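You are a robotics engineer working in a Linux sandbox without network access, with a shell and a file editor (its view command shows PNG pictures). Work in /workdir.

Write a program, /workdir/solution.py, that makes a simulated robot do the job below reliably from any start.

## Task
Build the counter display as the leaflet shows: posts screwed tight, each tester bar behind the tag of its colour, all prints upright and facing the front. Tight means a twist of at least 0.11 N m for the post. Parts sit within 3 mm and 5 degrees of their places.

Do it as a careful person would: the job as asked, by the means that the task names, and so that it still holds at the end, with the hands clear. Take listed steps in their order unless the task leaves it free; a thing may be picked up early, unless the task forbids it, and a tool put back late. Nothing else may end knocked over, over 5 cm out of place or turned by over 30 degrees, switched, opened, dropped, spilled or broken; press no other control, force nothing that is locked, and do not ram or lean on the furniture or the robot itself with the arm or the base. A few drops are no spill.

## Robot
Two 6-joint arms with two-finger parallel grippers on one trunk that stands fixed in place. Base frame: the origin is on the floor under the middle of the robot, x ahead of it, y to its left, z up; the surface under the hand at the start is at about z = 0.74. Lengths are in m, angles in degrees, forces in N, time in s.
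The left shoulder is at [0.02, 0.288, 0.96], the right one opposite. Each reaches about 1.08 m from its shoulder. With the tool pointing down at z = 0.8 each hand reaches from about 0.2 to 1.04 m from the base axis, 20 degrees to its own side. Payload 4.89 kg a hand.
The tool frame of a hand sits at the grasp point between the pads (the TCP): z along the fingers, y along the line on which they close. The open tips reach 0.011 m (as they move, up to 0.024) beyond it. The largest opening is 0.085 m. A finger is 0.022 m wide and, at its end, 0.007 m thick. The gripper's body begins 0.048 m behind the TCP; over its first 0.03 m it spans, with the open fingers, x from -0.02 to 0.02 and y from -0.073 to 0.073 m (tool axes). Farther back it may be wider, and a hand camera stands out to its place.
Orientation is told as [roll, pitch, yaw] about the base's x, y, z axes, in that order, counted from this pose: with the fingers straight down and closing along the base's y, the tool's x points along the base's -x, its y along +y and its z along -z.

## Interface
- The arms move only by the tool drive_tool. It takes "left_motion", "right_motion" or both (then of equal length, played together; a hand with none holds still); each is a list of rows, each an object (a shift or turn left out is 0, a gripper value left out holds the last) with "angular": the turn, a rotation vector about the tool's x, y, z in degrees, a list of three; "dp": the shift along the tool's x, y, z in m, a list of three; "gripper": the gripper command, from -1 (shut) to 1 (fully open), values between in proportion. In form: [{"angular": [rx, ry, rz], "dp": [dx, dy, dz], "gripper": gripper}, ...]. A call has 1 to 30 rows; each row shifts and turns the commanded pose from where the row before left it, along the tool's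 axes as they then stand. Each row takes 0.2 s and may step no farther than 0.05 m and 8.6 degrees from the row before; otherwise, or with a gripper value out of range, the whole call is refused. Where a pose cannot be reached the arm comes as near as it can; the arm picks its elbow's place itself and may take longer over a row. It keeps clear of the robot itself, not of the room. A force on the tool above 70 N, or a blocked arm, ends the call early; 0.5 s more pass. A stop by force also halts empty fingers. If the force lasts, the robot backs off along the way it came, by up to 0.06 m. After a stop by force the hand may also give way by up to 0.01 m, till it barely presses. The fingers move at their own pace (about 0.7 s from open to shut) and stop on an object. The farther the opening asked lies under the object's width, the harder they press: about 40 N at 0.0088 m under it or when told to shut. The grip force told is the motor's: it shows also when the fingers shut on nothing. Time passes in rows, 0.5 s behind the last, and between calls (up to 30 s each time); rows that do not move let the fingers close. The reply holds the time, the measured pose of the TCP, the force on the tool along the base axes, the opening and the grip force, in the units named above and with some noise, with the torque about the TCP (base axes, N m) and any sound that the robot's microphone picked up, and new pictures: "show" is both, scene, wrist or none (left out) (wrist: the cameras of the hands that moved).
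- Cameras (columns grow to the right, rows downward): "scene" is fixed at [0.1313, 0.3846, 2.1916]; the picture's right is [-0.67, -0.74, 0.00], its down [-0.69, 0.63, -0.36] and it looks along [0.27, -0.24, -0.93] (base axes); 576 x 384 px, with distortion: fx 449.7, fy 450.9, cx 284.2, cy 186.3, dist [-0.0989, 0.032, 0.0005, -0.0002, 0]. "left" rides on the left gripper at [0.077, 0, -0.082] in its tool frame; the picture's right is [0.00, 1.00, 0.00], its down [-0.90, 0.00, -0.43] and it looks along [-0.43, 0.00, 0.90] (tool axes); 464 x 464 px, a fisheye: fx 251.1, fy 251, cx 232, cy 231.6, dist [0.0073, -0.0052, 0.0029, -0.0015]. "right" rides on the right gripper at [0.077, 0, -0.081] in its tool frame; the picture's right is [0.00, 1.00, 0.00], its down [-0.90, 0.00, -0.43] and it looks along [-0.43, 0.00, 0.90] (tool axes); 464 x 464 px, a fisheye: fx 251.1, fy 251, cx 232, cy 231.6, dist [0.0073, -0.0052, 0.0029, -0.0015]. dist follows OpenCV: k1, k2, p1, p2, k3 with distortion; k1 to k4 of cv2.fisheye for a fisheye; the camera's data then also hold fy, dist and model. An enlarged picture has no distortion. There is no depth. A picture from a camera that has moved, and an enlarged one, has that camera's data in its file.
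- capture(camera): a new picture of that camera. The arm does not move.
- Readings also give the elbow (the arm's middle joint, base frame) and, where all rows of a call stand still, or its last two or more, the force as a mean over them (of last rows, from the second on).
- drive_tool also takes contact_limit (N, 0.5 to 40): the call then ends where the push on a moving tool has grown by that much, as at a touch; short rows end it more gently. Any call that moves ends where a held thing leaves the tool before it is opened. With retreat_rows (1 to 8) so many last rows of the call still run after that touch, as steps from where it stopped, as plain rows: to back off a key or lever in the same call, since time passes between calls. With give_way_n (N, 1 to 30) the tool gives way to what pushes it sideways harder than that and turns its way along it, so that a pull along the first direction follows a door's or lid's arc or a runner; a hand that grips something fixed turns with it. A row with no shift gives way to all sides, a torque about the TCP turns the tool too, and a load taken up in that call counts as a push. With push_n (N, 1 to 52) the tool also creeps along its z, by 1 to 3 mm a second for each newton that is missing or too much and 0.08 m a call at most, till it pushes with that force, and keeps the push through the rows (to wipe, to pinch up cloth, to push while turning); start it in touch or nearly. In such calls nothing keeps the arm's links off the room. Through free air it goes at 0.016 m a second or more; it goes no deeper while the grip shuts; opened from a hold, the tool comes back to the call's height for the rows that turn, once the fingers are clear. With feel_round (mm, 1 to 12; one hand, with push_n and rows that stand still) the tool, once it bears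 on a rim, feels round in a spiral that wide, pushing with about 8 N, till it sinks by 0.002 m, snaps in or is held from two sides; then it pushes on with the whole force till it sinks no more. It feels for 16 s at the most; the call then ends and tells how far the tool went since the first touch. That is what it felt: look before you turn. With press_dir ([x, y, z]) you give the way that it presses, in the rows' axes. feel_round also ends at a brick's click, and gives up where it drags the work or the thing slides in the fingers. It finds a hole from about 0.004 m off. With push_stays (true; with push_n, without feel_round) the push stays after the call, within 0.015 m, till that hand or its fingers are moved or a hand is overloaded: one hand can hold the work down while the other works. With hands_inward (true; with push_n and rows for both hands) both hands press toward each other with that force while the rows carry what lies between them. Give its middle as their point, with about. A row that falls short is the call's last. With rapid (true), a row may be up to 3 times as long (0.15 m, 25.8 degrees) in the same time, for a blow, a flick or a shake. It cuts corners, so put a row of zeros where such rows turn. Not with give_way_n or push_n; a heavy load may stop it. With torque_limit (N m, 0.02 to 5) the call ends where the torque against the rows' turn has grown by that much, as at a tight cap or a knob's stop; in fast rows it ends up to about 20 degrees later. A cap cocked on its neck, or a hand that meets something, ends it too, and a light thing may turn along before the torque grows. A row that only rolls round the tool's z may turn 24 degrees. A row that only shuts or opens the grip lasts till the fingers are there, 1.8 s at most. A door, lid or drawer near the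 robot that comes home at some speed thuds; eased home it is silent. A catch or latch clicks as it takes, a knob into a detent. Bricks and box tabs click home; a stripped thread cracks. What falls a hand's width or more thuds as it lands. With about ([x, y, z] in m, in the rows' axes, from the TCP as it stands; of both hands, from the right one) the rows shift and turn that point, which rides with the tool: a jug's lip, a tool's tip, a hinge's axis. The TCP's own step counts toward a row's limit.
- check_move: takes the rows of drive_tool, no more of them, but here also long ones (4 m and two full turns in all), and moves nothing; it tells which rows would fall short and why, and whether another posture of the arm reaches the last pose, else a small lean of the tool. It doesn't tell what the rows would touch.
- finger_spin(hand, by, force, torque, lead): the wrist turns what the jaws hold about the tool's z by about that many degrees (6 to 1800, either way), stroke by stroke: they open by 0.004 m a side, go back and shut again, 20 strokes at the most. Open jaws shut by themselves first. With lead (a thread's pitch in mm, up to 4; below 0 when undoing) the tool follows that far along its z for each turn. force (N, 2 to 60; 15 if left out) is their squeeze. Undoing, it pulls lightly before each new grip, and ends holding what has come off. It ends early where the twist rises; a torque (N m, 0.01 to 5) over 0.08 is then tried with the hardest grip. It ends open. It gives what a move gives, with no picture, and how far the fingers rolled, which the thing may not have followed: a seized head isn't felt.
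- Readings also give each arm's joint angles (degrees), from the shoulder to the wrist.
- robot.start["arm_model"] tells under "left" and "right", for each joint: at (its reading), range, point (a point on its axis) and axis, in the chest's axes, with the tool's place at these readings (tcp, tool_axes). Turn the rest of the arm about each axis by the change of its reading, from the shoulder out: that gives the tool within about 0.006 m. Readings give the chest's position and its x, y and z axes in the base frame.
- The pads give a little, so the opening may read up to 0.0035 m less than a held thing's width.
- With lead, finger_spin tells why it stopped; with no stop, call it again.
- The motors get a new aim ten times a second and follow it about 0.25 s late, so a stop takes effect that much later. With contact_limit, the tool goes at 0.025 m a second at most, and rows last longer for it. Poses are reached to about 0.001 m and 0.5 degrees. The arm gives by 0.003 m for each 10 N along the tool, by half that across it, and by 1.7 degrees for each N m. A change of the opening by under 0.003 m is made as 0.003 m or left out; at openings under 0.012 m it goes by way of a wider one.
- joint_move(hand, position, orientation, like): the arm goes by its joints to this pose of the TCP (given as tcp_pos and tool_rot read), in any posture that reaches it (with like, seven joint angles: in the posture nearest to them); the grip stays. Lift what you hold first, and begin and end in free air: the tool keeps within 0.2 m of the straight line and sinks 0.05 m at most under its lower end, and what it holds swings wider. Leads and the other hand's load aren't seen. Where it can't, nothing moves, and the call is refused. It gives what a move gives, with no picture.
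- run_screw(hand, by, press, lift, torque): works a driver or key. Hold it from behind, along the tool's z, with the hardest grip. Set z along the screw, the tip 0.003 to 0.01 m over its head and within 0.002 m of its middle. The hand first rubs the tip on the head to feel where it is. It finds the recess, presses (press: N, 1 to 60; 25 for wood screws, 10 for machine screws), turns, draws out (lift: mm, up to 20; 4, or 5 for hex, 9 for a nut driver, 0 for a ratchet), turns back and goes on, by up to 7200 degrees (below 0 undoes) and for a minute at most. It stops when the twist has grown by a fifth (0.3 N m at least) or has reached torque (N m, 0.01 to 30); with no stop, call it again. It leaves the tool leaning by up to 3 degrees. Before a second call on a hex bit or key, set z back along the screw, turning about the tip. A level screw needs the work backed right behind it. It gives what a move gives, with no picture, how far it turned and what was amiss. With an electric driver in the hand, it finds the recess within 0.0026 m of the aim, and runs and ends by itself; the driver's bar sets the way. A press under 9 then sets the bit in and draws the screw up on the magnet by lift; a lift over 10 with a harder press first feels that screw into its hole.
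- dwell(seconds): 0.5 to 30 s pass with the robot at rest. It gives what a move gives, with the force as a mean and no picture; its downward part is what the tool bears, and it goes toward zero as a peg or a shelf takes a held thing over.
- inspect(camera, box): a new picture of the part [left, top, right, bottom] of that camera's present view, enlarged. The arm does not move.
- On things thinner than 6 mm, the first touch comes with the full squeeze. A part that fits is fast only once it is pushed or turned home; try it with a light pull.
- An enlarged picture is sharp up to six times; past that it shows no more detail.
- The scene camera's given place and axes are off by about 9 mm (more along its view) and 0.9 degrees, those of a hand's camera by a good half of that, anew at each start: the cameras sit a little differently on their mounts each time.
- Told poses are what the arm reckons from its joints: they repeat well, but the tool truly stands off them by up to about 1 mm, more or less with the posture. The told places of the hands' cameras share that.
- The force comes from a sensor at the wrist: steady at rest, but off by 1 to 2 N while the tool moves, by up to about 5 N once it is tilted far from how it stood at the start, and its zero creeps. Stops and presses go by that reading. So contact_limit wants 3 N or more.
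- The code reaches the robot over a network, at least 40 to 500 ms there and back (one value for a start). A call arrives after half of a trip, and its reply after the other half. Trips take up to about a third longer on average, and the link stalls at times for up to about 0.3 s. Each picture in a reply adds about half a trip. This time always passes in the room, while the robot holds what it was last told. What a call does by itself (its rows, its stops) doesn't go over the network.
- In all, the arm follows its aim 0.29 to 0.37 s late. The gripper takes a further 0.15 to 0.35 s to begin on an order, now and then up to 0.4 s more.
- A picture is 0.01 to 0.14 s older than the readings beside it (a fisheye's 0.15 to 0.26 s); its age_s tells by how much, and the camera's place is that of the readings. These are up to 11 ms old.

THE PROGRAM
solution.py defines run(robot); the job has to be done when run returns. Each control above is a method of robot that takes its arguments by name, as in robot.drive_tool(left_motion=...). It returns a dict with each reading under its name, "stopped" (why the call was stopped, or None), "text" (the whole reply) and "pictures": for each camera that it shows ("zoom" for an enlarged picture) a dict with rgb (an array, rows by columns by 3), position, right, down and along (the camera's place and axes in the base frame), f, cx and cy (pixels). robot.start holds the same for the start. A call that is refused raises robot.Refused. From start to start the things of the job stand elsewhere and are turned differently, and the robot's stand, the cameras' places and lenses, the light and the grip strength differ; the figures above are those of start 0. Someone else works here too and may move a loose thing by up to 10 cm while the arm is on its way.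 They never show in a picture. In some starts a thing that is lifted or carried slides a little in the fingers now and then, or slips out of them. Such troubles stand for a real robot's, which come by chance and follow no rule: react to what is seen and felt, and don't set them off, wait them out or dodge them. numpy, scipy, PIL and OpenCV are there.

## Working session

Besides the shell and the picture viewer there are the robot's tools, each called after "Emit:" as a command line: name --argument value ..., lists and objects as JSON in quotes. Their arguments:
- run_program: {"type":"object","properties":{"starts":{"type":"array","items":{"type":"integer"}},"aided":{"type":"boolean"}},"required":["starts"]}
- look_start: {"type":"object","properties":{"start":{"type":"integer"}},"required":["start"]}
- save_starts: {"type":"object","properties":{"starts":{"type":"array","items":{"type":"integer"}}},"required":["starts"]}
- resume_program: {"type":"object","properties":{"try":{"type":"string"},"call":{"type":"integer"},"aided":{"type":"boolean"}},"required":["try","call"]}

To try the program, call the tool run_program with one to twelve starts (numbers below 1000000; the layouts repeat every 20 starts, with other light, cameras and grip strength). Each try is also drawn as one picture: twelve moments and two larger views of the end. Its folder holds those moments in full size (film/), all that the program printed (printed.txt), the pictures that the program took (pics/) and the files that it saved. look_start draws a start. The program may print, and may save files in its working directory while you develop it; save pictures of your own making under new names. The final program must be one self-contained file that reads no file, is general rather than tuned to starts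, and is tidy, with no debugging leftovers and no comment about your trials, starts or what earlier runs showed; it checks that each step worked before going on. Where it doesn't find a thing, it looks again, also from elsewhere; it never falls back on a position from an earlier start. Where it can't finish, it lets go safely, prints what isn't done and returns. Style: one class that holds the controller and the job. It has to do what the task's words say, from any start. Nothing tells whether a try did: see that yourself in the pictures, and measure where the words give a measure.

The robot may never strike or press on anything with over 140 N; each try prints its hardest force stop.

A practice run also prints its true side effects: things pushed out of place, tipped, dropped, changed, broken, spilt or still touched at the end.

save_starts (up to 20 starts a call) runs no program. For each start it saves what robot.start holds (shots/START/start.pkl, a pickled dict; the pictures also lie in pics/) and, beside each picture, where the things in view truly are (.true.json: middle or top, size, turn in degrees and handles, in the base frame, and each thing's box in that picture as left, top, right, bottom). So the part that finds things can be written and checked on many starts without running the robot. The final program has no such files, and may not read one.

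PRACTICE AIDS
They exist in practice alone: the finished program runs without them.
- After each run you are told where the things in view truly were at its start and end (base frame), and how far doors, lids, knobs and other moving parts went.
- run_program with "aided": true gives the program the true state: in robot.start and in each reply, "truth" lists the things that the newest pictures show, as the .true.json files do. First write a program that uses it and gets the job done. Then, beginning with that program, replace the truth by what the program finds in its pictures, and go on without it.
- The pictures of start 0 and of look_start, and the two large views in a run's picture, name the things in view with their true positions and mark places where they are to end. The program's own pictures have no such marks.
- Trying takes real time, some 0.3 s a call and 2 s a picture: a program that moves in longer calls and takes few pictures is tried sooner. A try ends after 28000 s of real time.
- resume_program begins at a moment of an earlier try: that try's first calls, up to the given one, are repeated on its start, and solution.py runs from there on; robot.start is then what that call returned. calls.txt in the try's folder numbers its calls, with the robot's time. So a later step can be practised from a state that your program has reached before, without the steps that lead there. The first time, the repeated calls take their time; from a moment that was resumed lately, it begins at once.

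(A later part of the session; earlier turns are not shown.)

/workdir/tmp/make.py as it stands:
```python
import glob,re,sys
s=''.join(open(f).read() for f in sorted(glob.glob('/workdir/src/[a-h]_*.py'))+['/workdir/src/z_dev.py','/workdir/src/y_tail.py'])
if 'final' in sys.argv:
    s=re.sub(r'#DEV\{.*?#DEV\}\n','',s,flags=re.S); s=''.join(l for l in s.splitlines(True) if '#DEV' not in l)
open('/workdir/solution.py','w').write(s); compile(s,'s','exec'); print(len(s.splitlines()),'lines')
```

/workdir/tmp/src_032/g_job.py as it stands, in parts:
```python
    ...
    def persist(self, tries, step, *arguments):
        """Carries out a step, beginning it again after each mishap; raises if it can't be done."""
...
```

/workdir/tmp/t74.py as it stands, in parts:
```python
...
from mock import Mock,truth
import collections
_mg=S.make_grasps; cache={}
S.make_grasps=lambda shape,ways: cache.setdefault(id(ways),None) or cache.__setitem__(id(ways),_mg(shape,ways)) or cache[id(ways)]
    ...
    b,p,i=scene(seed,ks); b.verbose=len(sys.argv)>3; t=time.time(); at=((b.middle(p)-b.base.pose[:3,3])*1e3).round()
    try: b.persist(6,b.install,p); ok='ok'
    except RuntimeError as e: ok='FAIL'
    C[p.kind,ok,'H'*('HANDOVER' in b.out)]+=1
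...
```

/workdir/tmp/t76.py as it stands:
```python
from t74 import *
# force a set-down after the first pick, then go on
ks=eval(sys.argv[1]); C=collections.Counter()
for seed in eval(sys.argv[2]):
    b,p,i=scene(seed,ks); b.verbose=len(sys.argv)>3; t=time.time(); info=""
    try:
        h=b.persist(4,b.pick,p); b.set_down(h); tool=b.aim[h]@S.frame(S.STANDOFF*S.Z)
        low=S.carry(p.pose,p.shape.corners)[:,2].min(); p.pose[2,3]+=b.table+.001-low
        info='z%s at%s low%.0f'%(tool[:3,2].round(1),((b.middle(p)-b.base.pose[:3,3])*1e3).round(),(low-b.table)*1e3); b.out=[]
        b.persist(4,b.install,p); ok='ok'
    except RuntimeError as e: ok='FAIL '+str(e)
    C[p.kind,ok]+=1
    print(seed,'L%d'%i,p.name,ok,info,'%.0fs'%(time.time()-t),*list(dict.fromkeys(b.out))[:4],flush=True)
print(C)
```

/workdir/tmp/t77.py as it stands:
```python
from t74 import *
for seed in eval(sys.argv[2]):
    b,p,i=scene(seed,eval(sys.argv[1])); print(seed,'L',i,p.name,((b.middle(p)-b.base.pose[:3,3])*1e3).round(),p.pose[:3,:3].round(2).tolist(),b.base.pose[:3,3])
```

```bash
cd /workdir/tmp; python - <<'E'
s=open('t74.py').read()
s=s.replace("import collections\n","import collections,signal,warnings\nwarnings.simplefilter('ignore')\nclass Late(Exception): pass\ndef _late(*a): raise Late('late')\nsignal.signal(signal.SIGALRM,_late)\n")
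s=s.replace("    try: b.persist(6,b.install,p); ok='ok'\n    except RuntimeError as e: ok='FAIL'","    try: signal.alarm(25); b.persist(6,b.install,p); ok='ok'\n    except (RuntimeError,Late) as e: ok='FAIL' if isinstance(e,RuntimeError) else 'LATE'\n    signal.alarm(0)")
open('t74.py','w').write(s)
s=open('t76.py').read()
s=s.replace("        h=b.persist(4","        signal.alarm(25); h=b.persist(4").replace("except RuntimeError as e: ok='FAIL '+str(e)","except (RuntimeError,Late) as e: ok='FAIL '+str(e)\n    signal.alarm(0)")
open('t76.py','w').write(s)
E
timeout 200 python -u t76.py "[1,2,3,4,5,6,15]" "range(14)" > o1.txt 2>&1 & timeout 200 python -u t76.py "list(range(7,15))" "range(14)" > o2.txt 2>&1; wait; cut -c1-170 o1.txt o2.txt
```

```text
0 L17 shelf ok z[ 0.  0. -1.] at[-120.  350.   29.] low-10 1s HANDOVER
1 L9 post ok z[ 0.  -0.5 -0.9] at[ 130. -350.   12.] low-10 4s
2 L16 cheek ok z[ 0. -0. -1.] at[ 80. -50.   6.] low-10 11s DRAG cheek right [70.  0.  0.] [ 0.  0. -1.] TROUBLE no hand could take the cheek where it lay HANDOVER
3 L16 cheek ok z[-0.   0.5 -0.9] at[230. -50.   6.] low-10 1s
4 L14 header ok z[ 0.1  0.  -1. ] at[ 130. -300.   10.] low-10 1s HANDOVER
5 L13 shelf ok z[ 0.  0. -1.] at[-120.  400.   29.] low-10 4s HANDOVER
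6 L8 post ok z[ 0.5 -0.  -0.9] at[ 280. -100.   12.] low-10 5s
7 L18 shelf ok z[-0. -0. -1.] at[ 230. -350.   29.] low-10 2s HANDOVER
8 L14 post ok z[-0.  0. -1.] at[ 180. -100.   12.] low-10 3s
9 L8 header ok z[ 0.1  0.  -1. ] at[ 230. -250.   10.] low-10 2s HANDOVER
10 L15 header ok z[-0.1  0.  -1. ] at[ 230. -350.   10.] low-10 1s HANDOVER
11 L2 cheek ok z[ 0.   0.5 -0.9] at[230.   0.   6.] low-10 7s !swerve right 0.025
12 L12 cheek ok z[ 0.   0.5 -0.9] at[-70. -50.   6.] low-10 1s HANDOVER !swerve right 0.025
13 L17 header ok z[-0.   0.1 -1. ] at[ 230. -300.   10.] low-10 3s HANDOVER
Counter({('cheek', 'ok'): 4, ('header', 'ok'): 4, ('shelf', 'ok'): 3, ('post', 'ok'): 3})
0 L17 rose bar FAIL late  25s
1 L9 mint bar ok z[-0. -0. -1.] at[-120.  350.   12.] low-10 1s HANDOVER
2 L16 charcoal tag FAIL late  25s
3 L16 mint tag FAIL late  25s
4 L14 oat bar ok z[ 0. -0. -1.] at[-120.  350.   11.] low-10 1s HANDOVER
5 L13 charcoal bar ok z[ 0.  0. -1.] at[ 180. -150.   11.] low-10 21s HANDOVER
6 L8 mint bar ok z[ 0. -0. -1.] at[-120.  350.   11.] low-10 1s HANDOVER
7 L18 rose bar ok z[-0. -0. -1.] at[ 30. 350.  12.] low-10 8s HANDOVER
8 L14 charcoal tag ok z[-0. -0. -1.] at[-120.  350.    4.] low-10 3s HANDOVER
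9 L8 charcoal bar FAIL late  25s
10 L15 oat bar FAIL late  25s
11 L2 rose tag ok z[ 0.3 -0.  -1. ] at[-120.  300.    4.] low-10 3s HANDOVER
12 L12 charcoal tag ok z[-0. -0. -1.] at[ 130. -400.    4.] low-10 3s HANDOVER
13 L17 charcoal bar ok z[ 0. -0. -1.] at[ 30. 350.  11.] low-10 18s HANDOVER
Counter({('bar', 'ok'): 6, ('bar', 'FAIL late'): 3, ('tag', 'ok'): 3, ('tag', 'FAIL late'): 2})
```

```bash
cd /workdir/tmp; python t77.py "list(range(7,15))" "[0,2,3,9,10,5,13]" | cut -c1-150; cd ..; python tmp/make.py
```

```text
0 L 17 rose bar [35. 46. 29.] [[0.0, 0.44, -0.9], [-0.0, 0.9, 0.44], [1.0, 0.0, 0.0]] [0.69 0.13 0.74]
2 L 16 charcoal tag [-18.  51.  22.] [[-0.0, -0.18, 0.98], [0.0, -0.98, -0.18], [1.0, 0.0, 0.0]] [0.64 0.08 0.74]
3 L 16 mint tag [-78. -28.  22.] [[0.0, -0.9, -0.44], [0.0, 0.44, -0.9], [1.0, 0.0, 0.0]] [0.64 0.08 0.74]
9 L 8 charcoal bar [35. -3. 29.] [[-0.0, -0.73, 0.68], [0.0, -0.68, -0.73], [1.0, 0.0, 0.0]] [0.69 0.08 0.74]
10 L 15 oat bar [19.  9. 29.] [[0.0, -0.96, 0.28], [0.0, 0.28, 0.96], [-1.0, 0.0, 0.0]] [ 0.59 -0.02  0.74]
5 L 13 charcoal bar [77.  9. 29.] [[0.0, -0.31, 0.95], [0.0, 0.95, 0.31], [-1.0, 0.0, 0.0]] [ 0.69 -0.02  0.74]
13 L 17 charcoal bar [87. 25. 29.] [[0.0, -0.02, 1.0], [0.0, 1.0, 0.02], [-1.0, 0.0, 0.0]] [0.69 0.13 0.74]
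1866 lines
```

Emit:
run_program --starts '[172,174,175,177,178,179,188,190]'

```text
start 172: the program ran to its end; ended at 1482 s after 502 calls; force stops 0; side effects: none; picture: runs/033_start172/film.png
truly, at the start (base frame, m): stepped cheek middle [0.72, 0.234, 0.801], turned -89.0 degrees; stepped cheek middle [0.721, 0.187, 0.801], turned -89.0 degrees; display shelf middle [0.71, 0.429, 0.757], turned -3.0 degrees; tester soap bar middle [0.649, -0.275, 0.78], turned -90.0 degrees; scent tag middle [0.761, -0.376, 0.763], turned -90.0 degrees; tester soap bar middle [0.761, -0.275, 0.78], turned -90.0 degrees; scent tag middle [0.649, -0.376, 0.763], turned -90.0 degrees; display shelf middle [0.719, 0.308, 0.757], turned 1.0 degrees; tester soap bar middle [0.705, -0.275, 0.78], turned -90.0 degrees; scent tag middle [0.593, -0.376, 0.763], turned -90.0 degrees; tester soap bar middle [0.593, -0.275, 0.78], turned -90.0 degrees; scent tag middle [0.705, -0.376, 0.763], turned -90.0 degrees; header sign middle [0.909, -0.241, 0.785], turned -77.0 degrees; post middle [0.608, -0.443, 0.851], turned 90.0 degrees; post middle [0.688, -0.443, 0.851], turned 90.0 degrees; goods board middle [0.708, -0.335, 0.751], turned -90.0 degrees
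truly, at the end (base frame, m): stepped cheek middle [0.72, -0.157, 0.797], turned -90.0 degrees; stepped cheek middle [0.721, 0.115, 0.797], turned -90.0 degrees; display shelf middle [0.756, -0.021, 0.843], turned -90.0 degrees; tester soap bar middle [0.695, 0.042, 0.81], turned -91.0 degrees; scent tag middle [0.663, 0.043, 0.794], turned -90.0 degrees; tester soap bar middle [0.694, -0.085, 0.81], turned -91.0 degrees; scent tag middle [0.662, -0.085, 0.794], turned -90.0 degrees; display shelf middle [0.683, -0.021, 0.783], turned -90.0 degrees; tester soap bar middle [0.768, 0.043, 0.87], turned -90.0 degrees; scent tag middle [0.736, 0.043, 0.854], turned -90.0 degrees; tester soap bar middle [0.768, -0.086, 0.87], turned -91.0 degrees; scent tag middle [0.737, -0.085, 0.854], turned -90.0 degrees; header sign middle [0.824, -0.022, 0.994], turned -90.0 degrees; post middle [0.824, -0.132, 0.861], turned 66.0 degrees; post middle [0.825, 0.088, 0.861], turned 71.0 degrees
truly, parts that move: room door lever turns from 0 (shut) to 40 (open) degrees: -0 at the start, -0 to -0 on the way, -0 at the end
cpu 177 mem 379 pecks 24

start 174: the program ran to its end; ended at 1453 s after 490 calls; force stops 0; side effects: none; picture: runs/033_start174/film.png
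truly, at the start (base frame, m): stepped cheek middle [0.608, 0.377, 0.801], turned -90.0 degrees; stepped cheek middle [0.608, 0.33, 0.801], turned -90.0 degrees; display shelf middle [0.639, 0.57, 0.757], turned 10.0 degrees; tester soap bar middle [0.549, -0.125, 0.78], turned -90.0 degrees; scent tag middle [0.661, -0.226, 0.763], turned -90.0 degrees; tester soap bar middle [0.661, -0.125, 0.78], turned -90.0 degrees; scent tag middle [0.549, -0.226, 0.763], turned -90.0 degrees; display shelf middle [0.608, 0.451, 0.757], turned 0.0 degrees; tester soap bar middle [0.605, -0.125, 0.78], turned -90.0 degrees; scent tag middle [0.493, -0.226, 0.763], turned -90.0 degrees; tester soap bar middle [0.493, -0.125, 0.78], turned -90.0 degrees; scent tag middle [0.605, -0.226, 0.763], turned -90.0 degrees; header sign middle [0.792, -0.188, 0.792], turned -55.0 degrees; post middle [0.508, -0.293, 0.851], turned 90.0 degrees; post middle [0.588, -0.293, 0.851], turned 90.0 degrees; goods board middle [0.608, -0.185, 0.751], turned -90.0 degrees
truly, at the end (base frame, m): stepped cheek middle [0.621, -0.007, 0.797], turned -90.0 degrees; stepped cheek middle [0.622, 0.265, 0.797], turned -90.0 degrees; display shelf middle [0.658, 0.128, 0.843], turned -90.0 degrees; tester soap bar middle [0.596, 0.192, 0.81], turned -90.0 degrees; scent tag middle [0.565, 0.192, 0.794], turned -90.0 degrees; tester soap bar middle [0.596, 0.065, 0.81], turned -90.0 degrees; scent tag middle [0.564, 0.064, 0.794], turned -90.0 degrees; display shelf middle [0.585, 0.128, 0.783], turned -90.0 degrees; tester soap bar middle [0.67, 0.193, 0.87], turned -90.0 degrees; scent tag middle [0.638, 0.193, 0.854], turned -90.0 degrees; tester soap bar middle [0.669, 0.064, 0.87], turned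 -90.0 degrees; scent tag middle [0.637, 0.064, 0.854], turned -90.0 degrees; header sign middle [0.724, 0.129, 0.994], turned -90.0 degrees; post middle [0.724, 0.019, 0.861], turned 98.0 degrees; post middle [0.725, 0.239, 0.861], turned 104.0 degrees; shelf board middle [0.608, 0.445, 0.75], turned -90.0 degrees
cpu 170 mem 348 pecks 23

start 175: the program ran to its end; ended at 1505 s after 477 calls; force stops 0; side effects: none; picture: runs/033_start175/film.png
truly, at the start (base frame, m): stepped cheek middle [0.538, 0.231, 0.801], turned -96.0 degrees; stepped cheek middle [0.533, 0.184, 0.801], turned -96.0 degrees; display shelf middle [0.572, 0.424, 0.757], turned 0.0 degrees; tester soap bar middle [0.499, -0.275, 0.78], turned -90.0 degrees; scent tag middle [0.611, -0.376, 0.763], turned -90.0 degrees; tester soap bar middle [0.611, -0.275, 0.78], turned -90.0 degrees; scent tag middle [0.499, -0.376, 0.763], turned -90.0 degrees; display shelf middle [0.559, 0.29, 0.757], turned -11.0 degrees; tester soap bar middle [0.555, -0.275, 0.78], turned -90.0 degrees; scent tag middle [0.443, -0.376, 0.763], turned -90.0 degrees; tester soap bar middle [0.443, -0.275, 0.78], turned -90.0 degrees; scent tag middle [0.555, -0.376, 0.763], turned -90.0 degrees; header sign middle [0.734, -0.372, 0.792], turned 117.0 degrees; post middle [0.458, -0.443, 0.851], turned 90.0 degrees; post middle [0.538, -0.443, 0.851], turned 90.0 degrees; display base middle [0.593, -0.02, 0.756], turned -90.0 degrees
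truly, at the end (base frame, m): stepped cheek middle [0.571, -0.157, 0.797], turned -90.0 degrees; stepped cheek middle [0.572, 0.115, 0.797], turned -90.0 degrees; display shelf middle [0.607, -0.021, 0.843], turned -90.0 degrees; tester soap bar middle [0.545, 0.043, 0.81], turned -90.0 degrees; scent tag middle [0.514, 0.042, 0.794], turned -91.0 degrees; tester soap bar middle [0.545, -0.086, 0.81], turned -90.0 degrees; scent tag middle [0.514, -0.086, 0.794], turned -90.0 degrees; display shelf middle [0.534, -0.021, 0.783], turned -90.0 degrees; tester soap bar middle [0.619, 0.042, 0.87], turned -90.0 degrees; scent tag middle [0.588, 0.043, 0.854], turned -90.0 degrees; tester soap bar middle [0.618, -0.086, 0.87], turned -90.0 degrees; scent tag middle [0.587, -0.085, 0.854], turned -91.0 degrees; header sign middle [0.675, -0.022, 0.994], turned -90.0 degrees; post middle [0.675, -0.131, 0.861], turned 91.0 degrees; post middle [0.676, 0.089, 0.861], turned 68.0 degrees; shelf board middle [0.546, 0.299, 0.75], turned -96.0 degrees
cpu 167 mem 346 pecks 21

start 177: the program ran to its end; ended at 1639 s after 505 calls; force stops 0; side effects: none; picture: runs/033_start177/film.png
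truly, at the start (base frame, m): stepped cheek middle [0.633, 0.387, 0.801], turned -95.0 degrees; stepped cheek middle [0.63, 0.34, 0.801], turned -95.0 degrees; display shelf middle [0.647, 0.548, 0.757], turned -5.0 degrees; tester soap bar middle [0.599, -0.125, 0.78], turned -90.0 degrees; scent tag middle [0.711, -0.226, 0.763], turned -90.0 degrees; tester soap bar middle [0.711, -0.125, 0.78], turned -90.0 degrees; scent tag middle [0.599, -0.226, 0.763], turned -90.0 degrees; display shelf middle [0.64, 0.461, 0.757], turned -5.0 degrees; tester soap bar middle [0.655, -0.125, 0.78], turned -90.0 degrees; scent tag middle [0.543, -0.226, 0.763], turned -90.0 degrees; tester soap bar middle [0.543, -0.125, 0.78], turned -90.0 degrees; scent tag middle [0.655, -0.226, 0.763], turned -90.0 degrees; header sign middle [0.885, -0.169, 0.791], turned -155.0 degrees; post middle [0.558, -0.293, 0.851], turned 90.0 degrees; post middle [0.638, -0.293, 0.851], turned 90.0 degrees; teal t-shirt middle [0.822, -0.499, 0.775], its own corners (two of the hem, then the upper outer ends) [[0.847, -0.559, 0.741], [0.799, -0.508, 0.741], [0.833, -0.393, 0.741], [0.861, -0.475, 0.741]], the middle of its top edge [0.843, -0.483, 0.817], 17% lying open
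truly, at the end (base frame, m): stepped cheek middle [0.672, -0.005, 0.797], turned -90.0 degrees; stepped cheek middle [0.671, 0.267, 0.797], turned -90.0 degrees; display shelf middle [0.708, 0.131, 0.843], turned -90.0 degrees; tester soap bar middle [0.644, 0.193, 0.81], turned -90.0 degrees; scent tag middle [0.614, 0.193, 0.794], turned -89.0 degrees; tester soap bar middle [0.646, 0.065, 0.81], turned -90.0 degrees; scent tag middle [0.615, 0.065, 0.794], turned -90.0 degrees; display shelf middle [0.635, 0.13, 0.783], turned -90.0 degrees; tester soap bar middle [0.719, 0.195, 0.87], turned -90.0 degrees; scent tag middle [0.688, 0.195, 0.854], turned -90.0 degrees; tester soap bar middle [0.719, 0.066, 0.87], turned -89.0 degrees; scent tag middle [0.688, 0.066, 0.854], turned -89.0 degrees; header sign middle [0.775, 0.132, 0.994], turned -90.0 degrees; post middle [0.776, 0.021, 0.861], turned 157.0 degrees; post middle [0.775, 0.241, 0.861], turned 154.0 degrees; shelf board middle [0.639, 0.455, 0.75], turned -95.0 degrees
cpu 172 mem 366 pecks 20  !stop left stopped in row 7 (left hand): the held thing left the tool; [-0. -0. 0.001] [0.001 -0.003 -0.001] [0.544, -0.1247, 0.8476] [-0.4, 0.1, -89.8]  TROUBLE the oat bar has left the fingers

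start 178: the program ran to its end; ended at 1605 s after 561 calls; force stops 0; side effects: none; picture: runs/033_start178/film.png
truly, at the start (base frame, m): stepped cheek middle [0.598, 0.359, 0.801], turned -88.0 degrees; stepped cheek middle [0.6, 0.313, 0.801], turned -88.0 degrees; display shelf middle [0.592, 0.521, 0.757], turned 2.0 degrees; tester soap bar middle [0.548, -0.171, 0.78], turned -90.0 degrees; scent tag middle [0.661, -0.272, 0.763], turned -90.0 degrees; tester soap bar middle [0.66, -0.171, 0.78], turned -90.0 degrees; scent tag middle [0.549, -0.272, 0.763], turned -90.0 degrees; display shelf middle [0.595, 0.433, 0.757], turned 2.0 degrees; tester soap bar middle [0.604, -0.171, 0.78], turned -90.0 degrees; scent tag middle [0.493, -0.273, 0.763], turned -90.0 degrees; tester soap bar middle [0.492, -0.172, 0.78], turned -90.0 degrees; scent tag middle [0.605, -0.272, 0.763], turned -90.0 degrees; header sign middle [0.83, -0.158, 0.791], turned -9.0 degrees; post middle [0.508, -0.34, 0.851], turned 90.0 degrees; post middle [0.588, -0.339, 0.851], turned 90.0 degrees; goods board middle [0.608, -0.231, 0.751], turned -90.0 degrees
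truly, at the end (base frame, m): stepped cheek middle [0.62, -0.058, 0.797], turned -90.0 degrees; stepped cheek middle [0.619, 0.214, 0.797], turned -90.0 degrees; display shelf middle [0.656, 0.077, 0.843], turned -90.0 degrees; tester soap bar middle [0.593, 0.141, 0.81], turned -90.0 degrees; scent tag middle [0.562, 0.14, 0.794], turned -90.0 degrees; tester soap bar middle [0.593, 0.013, 0.81], turned -90.0 degrees; scent tag middle [0.562, 0.013, 0.794], turned -90.0 degrees; display shelf middle [0.582, 0.077, 0.783], turned -90.0 degrees; tester soap bar middle [0.666, 0.142, 0.87], turned -90.0 degrees; scent tag middle [0.635, 0.141, 0.854], turned -90.0 degrees; tester soap bar middle [0.667, 0.013, 0.87], turned -89.0 degrees; scent tag middle [0.636, 0.013, 0.854], turned -90.0 degrees; header sign middle [0.723, 0.079, 0.994], turned -90.0 degrees; post middle [0.723, -0.032, 0.861], turned 66.0 degrees; post middle [0.723, 0.188, 0.861], turned 97.0 degrees; shelf board middle [0.595, 0.427, 0.75], turned -88.0 degrees
cpu 187 mem 377 pecks 30  !stop left stopped in row 4 (left hand): the held thing left the tool; [-0.066 0.184 -0.076] [0.003 0.005 0.] [0.6597, -0.1685, 0.96] [0.1, -0.1, -89.5]  TROUBLE the rose bar has left the fingers  TROUBLE the header doesn't sit in its place

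start 179: the program ran to its end; ended at 1462 s after 493 calls; force stops 0; side effects: none; picture: runs/033_start179/film.png
truly, at the start (base frame, m): stepped cheek middle [0.622, 0.308, 0.801], turned -89.0 degrees; stepped cheek middle [0.623, 0.261, 0.801], turned -89.0 degrees; display shelf middle [0.618, 0.47, 0.757], turned 1.0 degrees; tester soap bar middle [0.549, -0.225, 0.78], turned -90.0 degrees; scent tag middle [0.661, -0.326, 0.763], turned -90.0 degrees; tester soap bar middle [0.661, -0.225, 0.78], turned -90.0 degrees; scent tag middle [0.549, -0.326, 0.763], turned -90.0 degrees; display shelf middle [0.62, 0.382, 0.757], turned 1.0 degrees; tester soap bar middle [0.605, -0.225, 0.78], turned -90.0 degrees; scent tag middle [0.493, -0.326, 0.763], turned -90.0 degrees; tester soap bar middle [0.493, -0.225, 0.78], turned -90.0 degrees; scent tag middle [0.605, -0.326, 0.763], turned -90.0 degrees; header sign middle [0.816, -0.23, 0.791], turned 177.0 degrees; post middle [0.508, -0.393, 0.851], turned 90.0 degrees; post middle [0.588, -0.393, 0.851], turned 90.0 degrees; display base middle [0.643, 0.03, 0.756], turned -90.0 degrees
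truly, at the end (base frame, m): stepped cheek middle [0.622, -0.106, 0.797], turned -90.0 degrees; stepped cheek middle [0.622, 0.166, 0.797], turned -90.0 degrees; display shelf middle [0.658, 0.03, 0.843], turned -90.0 degrees; tester soap bar middle [0.597, 0.093, 0.81], turned -90.0 degrees; scent tag middle [0.565, 0.093, 0.794], turned -91.0 degrees; tester soap bar middle [0.596, -0.035, 0.81], turned -90.0 degrees; scent tag middle [0.565, -0.035, 0.794], turned -91.0 degrees; display shelf middle [0.585, 0.029, 0.783], turned -90.0 degrees; tester soap bar middle [0.669, 0.094, 0.87], turned -90.0 degrees; scent tag middle [0.638, 0.093, 0.854], turned -91.0 degrees; tester soap bar middle [0.668, -0.036, 0.87], turned -90.0 degrees; scent tag middle [0.637, -0.034, 0.854], turned -90.0 degrees; header sign middle [0.726, 0.029, 0.994], turned -90.0 degrees; post middle [0.725, -0.08, 0.861], turned 64.0 degrees; post middle [0.726, 0.14, 0.861], turned 96.0 degrees; shelf board middle [0.62, 0.376, 0.75], turned -89.0 degrees
cpu 174 mem 348 pecks 26

start 188: the program ran to its end; ended at 1480 s after 490 calls; force stops 0; side effects: none; picture: runs/033_start188/film.png
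truly, at the start (base frame, m): stepped cheek middle [0.653, 0.318, 0.801], turned -92.0 degrees; stepped cheek middle [0.652, 0.271, 0.801], turned -92.0 degrees; display shelf middle [0.658, 0.48, 0.757], turned -2.0 degrees; tester soap bar middle [0.599, -0.175, 0.78], turned -90.0 degrees; scent tag middle [0.711, -0.276, 0.763], turned -90.0 degrees; tester soap bar middle [0.711, -0.175, 0.78], turned -90.0 degrees; scent tag middle [0.599, -0.276, 0.763], turned -90.0 degrees; display shelf middle [0.655, 0.392, 0.757], turned -2.0 degrees; tester soap bar middle [0.655, -0.175, 0.78], turned -90.0 degrees; scent tag middle [0.543, -0.276, 0.763], turned -90.0 degrees; tester soap bar middle [0.543, -0.175, 0.78], turned -90.0 degrees; scent tag middle [0.655, -0.276, 0.763], turned -90.0 degrees; header sign middle [0.896, -0.258, 0.749], turned 95.0 degrees; post middle [0.558, -0.343, 0.851], turned 90.0 degrees; post middle [0.638, -0.343, 0.851], turned 90.0 degrees; display base middle [0.693, 0.08, 0.756], turned -90.0 degrees
truly, at the end (base frame, m): stepped cheek middle [0.672, -0.055, 0.797], turned -90.0 degrees; stepped cheek middle [0.671, 0.217, 0.797], turned -90.0 degrees; display shelf middle [0.707, 0.081, 0.843], turned -90.0 degrees; tester soap bar middle [0.646, 0.145, 0.81], turned -90.0 degrees; scent tag middle [0.614, 0.145, 0.794], turned -91.0 degrees; tester soap bar middle [0.645, 0.016, 0.81], turned -90.0 degrees; scent tag middle [0.614, 0.017, 0.794], turned -89.0 degrees; display shelf middle [0.634, 0.081, 0.783], turned -90.0 degrees; tester soap bar middle [0.718, 0.145, 0.87], turned -90.0 degrees; scent tag middle [0.687, 0.145, 0.854], turned -91.0 degrees; tester soap bar middle [0.717, 0.016, 0.87], turned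 -90.0 degrees; scent tag middle [0.687, 0.017, 0.854], turned -89.0 degrees; header sign middle [0.776, 0.081, 0.994], turned -90.0 degrees; post middle [0.775, -0.029, 0.861], turned 66.0 degrees; post middle [0.775, 0.191, 0.861], turned 99.0 degrees; shelf board middle [0.655, 0.386, 0.75], turned -92.0 degrees
cpu 176 mem 349 pecks 17

start 190: the program ran to its end; ended at 1437 s after 472 calls; force stops 0; side effects: none; picture: runs/033_start190/film.png
truly, at the start (base frame, m): stepped cheek middle [0.529, 0.29, 0.801], turned -89.0 degrees; stepped cheek middle [0.53, 0.243, 0.801], turned -89.0 degrees; display shelf middle [0.556, 0.477, 0.757], turned 19.0 degrees; tester soap bar middle [0.499, -0.225, 0.78], turned -90.0 degrees; scent tag middle [0.611, -0.326, 0.763], turned -90.0 degrees; tester soap bar middle [0.611, -0.225, 0.78], turned -90.0 degrees; scent tag middle [0.499, -0.326, 0.763], turned -90.0 degrees; display shelf middle [0.528, 0.364, 0.757], turned 1.0 degrees; tester soap bar middle [0.555, -0.225, 0.78], turned -90.0 degrees; scent tag middle [0.443, -0.326, 0.763], turned -90.0 degrees; tester soap bar middle [0.443, -0.225, 0.78], turned -90.0 degrees; scent tag middle [0.555, -0.326, 0.763], turned -90.0 degrees; header sign middle [0.798, -0.136, 0.785], turned -85.0 degrees; post middle [0.458, -0.393, 0.851], turned 90.0 degrees; post middle [0.538, -0.393, 0.851], turned 90.0 degrees; teal t-shirt middle [0.722, -0.598, 0.775], its own corners (two of the hem, then the upper outer ends) [[0.747, -0.658, 0.741], [0.7, -0.608, 0.741], [0.733, -0.493, 0.741], [0.761, -0.574, 0.741]], the middle of its top edge [0.743, -0.583, 0.817], 17% lying open
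truly, at the end (base frame, m): stepped cheek middle [0.571, -0.107, 0.797], turned -90.0 degrees; stepped cheek middle [0.572, 0.165, 0.797], turned -90.0 degrees; display shelf middle [0.607, 0.028, 0.843], turned -90.0 degrees; tester soap bar middle [0.546, 0.092, 0.81], turned -90.0 degrees; scent tag middle [0.515, 0.092, 0.794], turned -91.0 degrees; tester soap bar middle [0.547, -0.036, 0.81], turned -90.0 degrees; scent tag middle [0.515, -0.036, 0.794], turned -90.0 degrees; display shelf middle [0.535, 0.028, 0.783], turned -90.0 degrees; tester soap bar middle [0.618, 0.092, 0.87], turned -90.0 degrees; scent tag middle [0.587, 0.092, 0.854], turned -90.0 degrees; tester soap bar middle [0.619, -0.037, 0.87], turned -90.0 degrees; scent tag middle [0.587, -0.036, 0.854], turned -91.0 degrees; header sign middle [0.674, 0.028, 0.994], turned -90.0 degrees; post middle [0.675, -0.081, 0.861], turned 71.0 degrees; post middle [0.675, 0.139, 0.861], turned 127.0 degrees; shelf board middle [0.528, 0.358, 0.75], turned -89.0 degrees
cpu 163 mem 346 pecks 21
```

```bash
cd /workdir; grep -n "header" runs/033_start178/log.txt | cut -c1-200; sed -n '/== header/,$p' runs/033_start178/log.txt | cut -c1-160 | head -50; grep -h "search header\|closer header" runs/03[123]_*/log.txt | cut -c1-120
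```

```text
8: 138  search header astray 0.54 [830.1 -159.4 792.1] [-2.3 1.9 -98.9]
9: 154  closer header 0.64 [829.6 -158.9 792.2] [-2.3 1.9 -98.9]
204:1458 == header
205:1480  plan header right cost 0.2 width 0.006 along [0. 0.26 -0.97] [0. -4. 86.]
206:1490  follow header 0.60 [0.5 -0.2 -0.1] [-0.1 -0. 0.] 
208:1507  hold header 0.53 [-0.5 0.1 -2.7] [0.3 0. -0.4] 
210:1510  hold header 0.49 [0.2 -0.2 -0.1] [-0.1 0. 0.] 
214:1532  seated header 0.51 0.67 [0.4 0.1 -0.7] [-0.6 -0.1 -179.9] 
216:1537  seated header 0.58 0.74 [0.1 0.5 -1.] [-0.8 0.2 -179.9] 
218:1544  seated header 0.54 0.69 [-0.2 0. -0.3] [-0.7 0. -180.] 
219:1544  TROUBLE the header doesn't sit in its place
220:1544  plan header left cost 0.5 width 0.006 along [0. -0. -1.] [0. 0. 86.]
221:1558  follow header 0.63 [-1. 1.2 -1.5] [-0.1 -0.3 0.3] 
223:1574  hold header 0.50 [-1.4 -0.7 0.1] [0.5 -0.1 0.] 
228:1599  seated header 0.72 0.58 [0.4 1. -0.8] [0.1 -0.1 -180.] 
1458 == header
1480  plan header right cost 0.2 width 0.006 along [0. 0.26 -0.97] [0. -4. 86.]
1490  follow header 0.60 [0.5 -0.2 -0.1] [-0.1 -0. 0.] 
1496  shut right 0.0059 36.8 [-0.5, -1.0, 0.2]
1507  hold header 0.53 [-0.5 0.1 -2.7] [0.3 0. -0.4] 
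1507  follow base 0.57 [0.7 -1.7 2.2] [-0.2 -0. -0.3] 
1510  hold header 0.49 [0.2 -0.2 -0.1] [-0.1 0. 0.] 
1510  follow base 0.56 [0.2 0.1 -0.2] [-0. -0. -0.] 
1520  peck [0. 0.] [-0.1 0.1 -0.6] [2.2, -0.1, 1.5]
1532  follow base 0.51 [-0.7 0.4 -0.6] [0.1 0.1 0.] 
1532  seated header 0.51 0.67 [0.4 0.1 -0.7] [-0.6 -0.1 -179.9] 
1537  follow base 0.63 [-0.8 0.7 0.1] [0.3 0.3 -0.] 
1537  seated header 0.58 0.74 [0.1 0.5 -1.] [-0.8 0.2 -179.9] 
1544  follow base 0.60 [-1.2 0.1 -0.8] [0.2 0.3 0.1] 
1544  seated header 0.54 0.69 [-0.2 0. -0.3] [-0.7 0. -180.] 
1544  TROUBLE the header doesn't sit in its place
1544  plan header left cost 0.5 width 0.006 along [0. -0. -1.] [0. 0. 86.]
1558  follow header 0.63 [-1. 1.2 -1.5] [-0.1 -0.3 0.3] 
1564  shut left 0.0059 36.9 [0.8, 0.1, 0.1]
1574  hold header 0.50 [-1.4 -0.7 0.1] [0.5 -0.1 0.] 
1574  follow base 0.49 [-0.8 0.9 -1.2] [0.1 0. 0.4] 
1583  peck [0. 0.] [0.5 1.8 14.7] [0.3, 0.0, -0.8]
1588  peck [-0.2 -0.4] [-0.2 0.3 -1.6] [0.0, -1.1, -0.6]
1599  follow base 0.48 [0. -0. -1.2] [0.1 -0. 0.] 
1599  seated header 0.72 0.58 [0.4 1. -0.8] [0.1 -0.1 -180.] 
 134  search header astray 0.64 [710.2 -149.2 791.4] [-1.3 3. -43.7]
 153  closer header 0.62 [710.4 -149.1 791.9] [-1.3 3. -43.7]
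 126  search header astray 0.68 [738. -367.1 791.6] [-1. 7.1 -17.6]
 153  closer header 0.62 [738.1 -365.9 793.1] [-1.1 6.9 -17.7]
 132  search header astray 0.66 [799.1 -364.8 786.5] [-0.3 -0.2 -14.9]
 152  closer header 0.58 [798.5 -363.2 788.2] [0.2 -0. -14.7]
 132  search header astray 0.55 [798.2 -135.7 786.1] [-0.1 0.1 5.]
 150  closer header 0.59 [798.6 -136.5 787.] [-0. -0. 5.1]
 131  search header astray 0.61 [866.5 -369.3 791.5] [2.6 2. 108.1]
 147  closer header 0.72 [866. -369. 791.1] [2.7 1.8 108.2]
 140  search header astray 0.57 [737.9 -235.3 794.1] [-0.1 -0.3 0.1]
 159  closer header 0.66 [737.4 -234.2 794.4] [-0. 0.2 0.1]
 133  search header astray 0.52 [786.8 -342.1 785.3] [0.3 -0.1 -11.7]
 154  closer header 0.55 [786.8 -342.1 787.4] [-0.7 -1.3 168.2]
 148  search header astray 0.60 [841.2 -302. 791.9] [1.1 3.7 46.1]
 167  closer header 0.69 [840.8 -301.5 793.5] [1.5 3.8 46.2]
 123  search header astray 0.58 [768.4 -361.4 792.3] [-2.1 2.3 -78.]
 138  closer header 0.66 [767. -361.1 791.8] [-1.6 2.3 -78.1]
 139  search header astray 0.55 [940.8 -301.4 785.5] [0.2 -0. -3.3]
 161  closer header 0.59 [941. -301.2 785.8] [0.2 0.1 -3.2]
 128  search header astray 0.62 [772.9 -175.5 791.3] [-1.7 2.2 -64.9]
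 145  closer header 0.68 [772.5 -174.8 792.6] [-1.5 2.5 -64.9]
 142  search header astray 0.80 [896.2 -258.6 749.3] [-131.5 -6.3 -117.]
 167  closer header 0.78 [896.5 -257.8 749.1] [-132.2 -7. -117.1]
 122  search header astray 0.59 [823.7 -245.3 786.2] [0.3 0. -172.6]
 140  closer header 0.67 [822.9 -244.7 787.1] [0.3 -0. -172.6]
 136  search header astray 0.63 [767.4 -324.9 794.2] [-0.1 0.2 149.3]
 154  closer header 0.71 [766.6 -324.2 794.8] [0. 0.2 149.2]
 159  search header astray 0.64 [909.3 -240.6 785.8] [0.1 0. 12.2]
 177  closer header 0.62 [909.1 -240.3 786.] [0. -0.1 12.2]
 140  search header astray 0.64 [791.5 -190.1 791.7] [1. 4.4 34.8]
 158  closer header 0.70 [791.4 -189.4 791.8] [1.4 4.5 34.9]
 142  search header astray 0.62 [733.8 -371.9 793.1] [-7.7 1.5 -152.8]
 158  closer header 0.63 [733.3 -371.3 793.] [-7.9 2. -152.7]
 154  search header astray 0.59 [883.6 -170.1 790.2] [-1.5 1.8 -64.7]
 178  closer header 0.62 [884.1 -169.6 791.8] [-1.3 2.5 -64.6]
 138  search header astray 0.54 [830.1 -159.4 792.1] [-2.3 1.9 -98.9]
 154  closer header 0.64 [829.6 -158.9 792.2] [-2.3 1.9 -98.9]
 137  search header astray 0.61 [814.8 -228.4 792.9] [-2.3 2.3 -93.3]
 151  closer header 0.68 [815.2 -228.9 792.7] [-1.9 2.2 -93.2]
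 140  search header astray 0.80 [896.2 -257.6 749.] [-130.9 -6.2 -118.1]
 157  closer header 0.74 [896.1 -257.3 748.6] [-132.2 -6.6 -116.9]
 128  search header astray 0.58 [797.7 -134.8 786.2] [0.1 0.2 5.]
 145  closer header 0.60 [798.1 -135.9 787.6] [0.2 -0.1 5.2]
```

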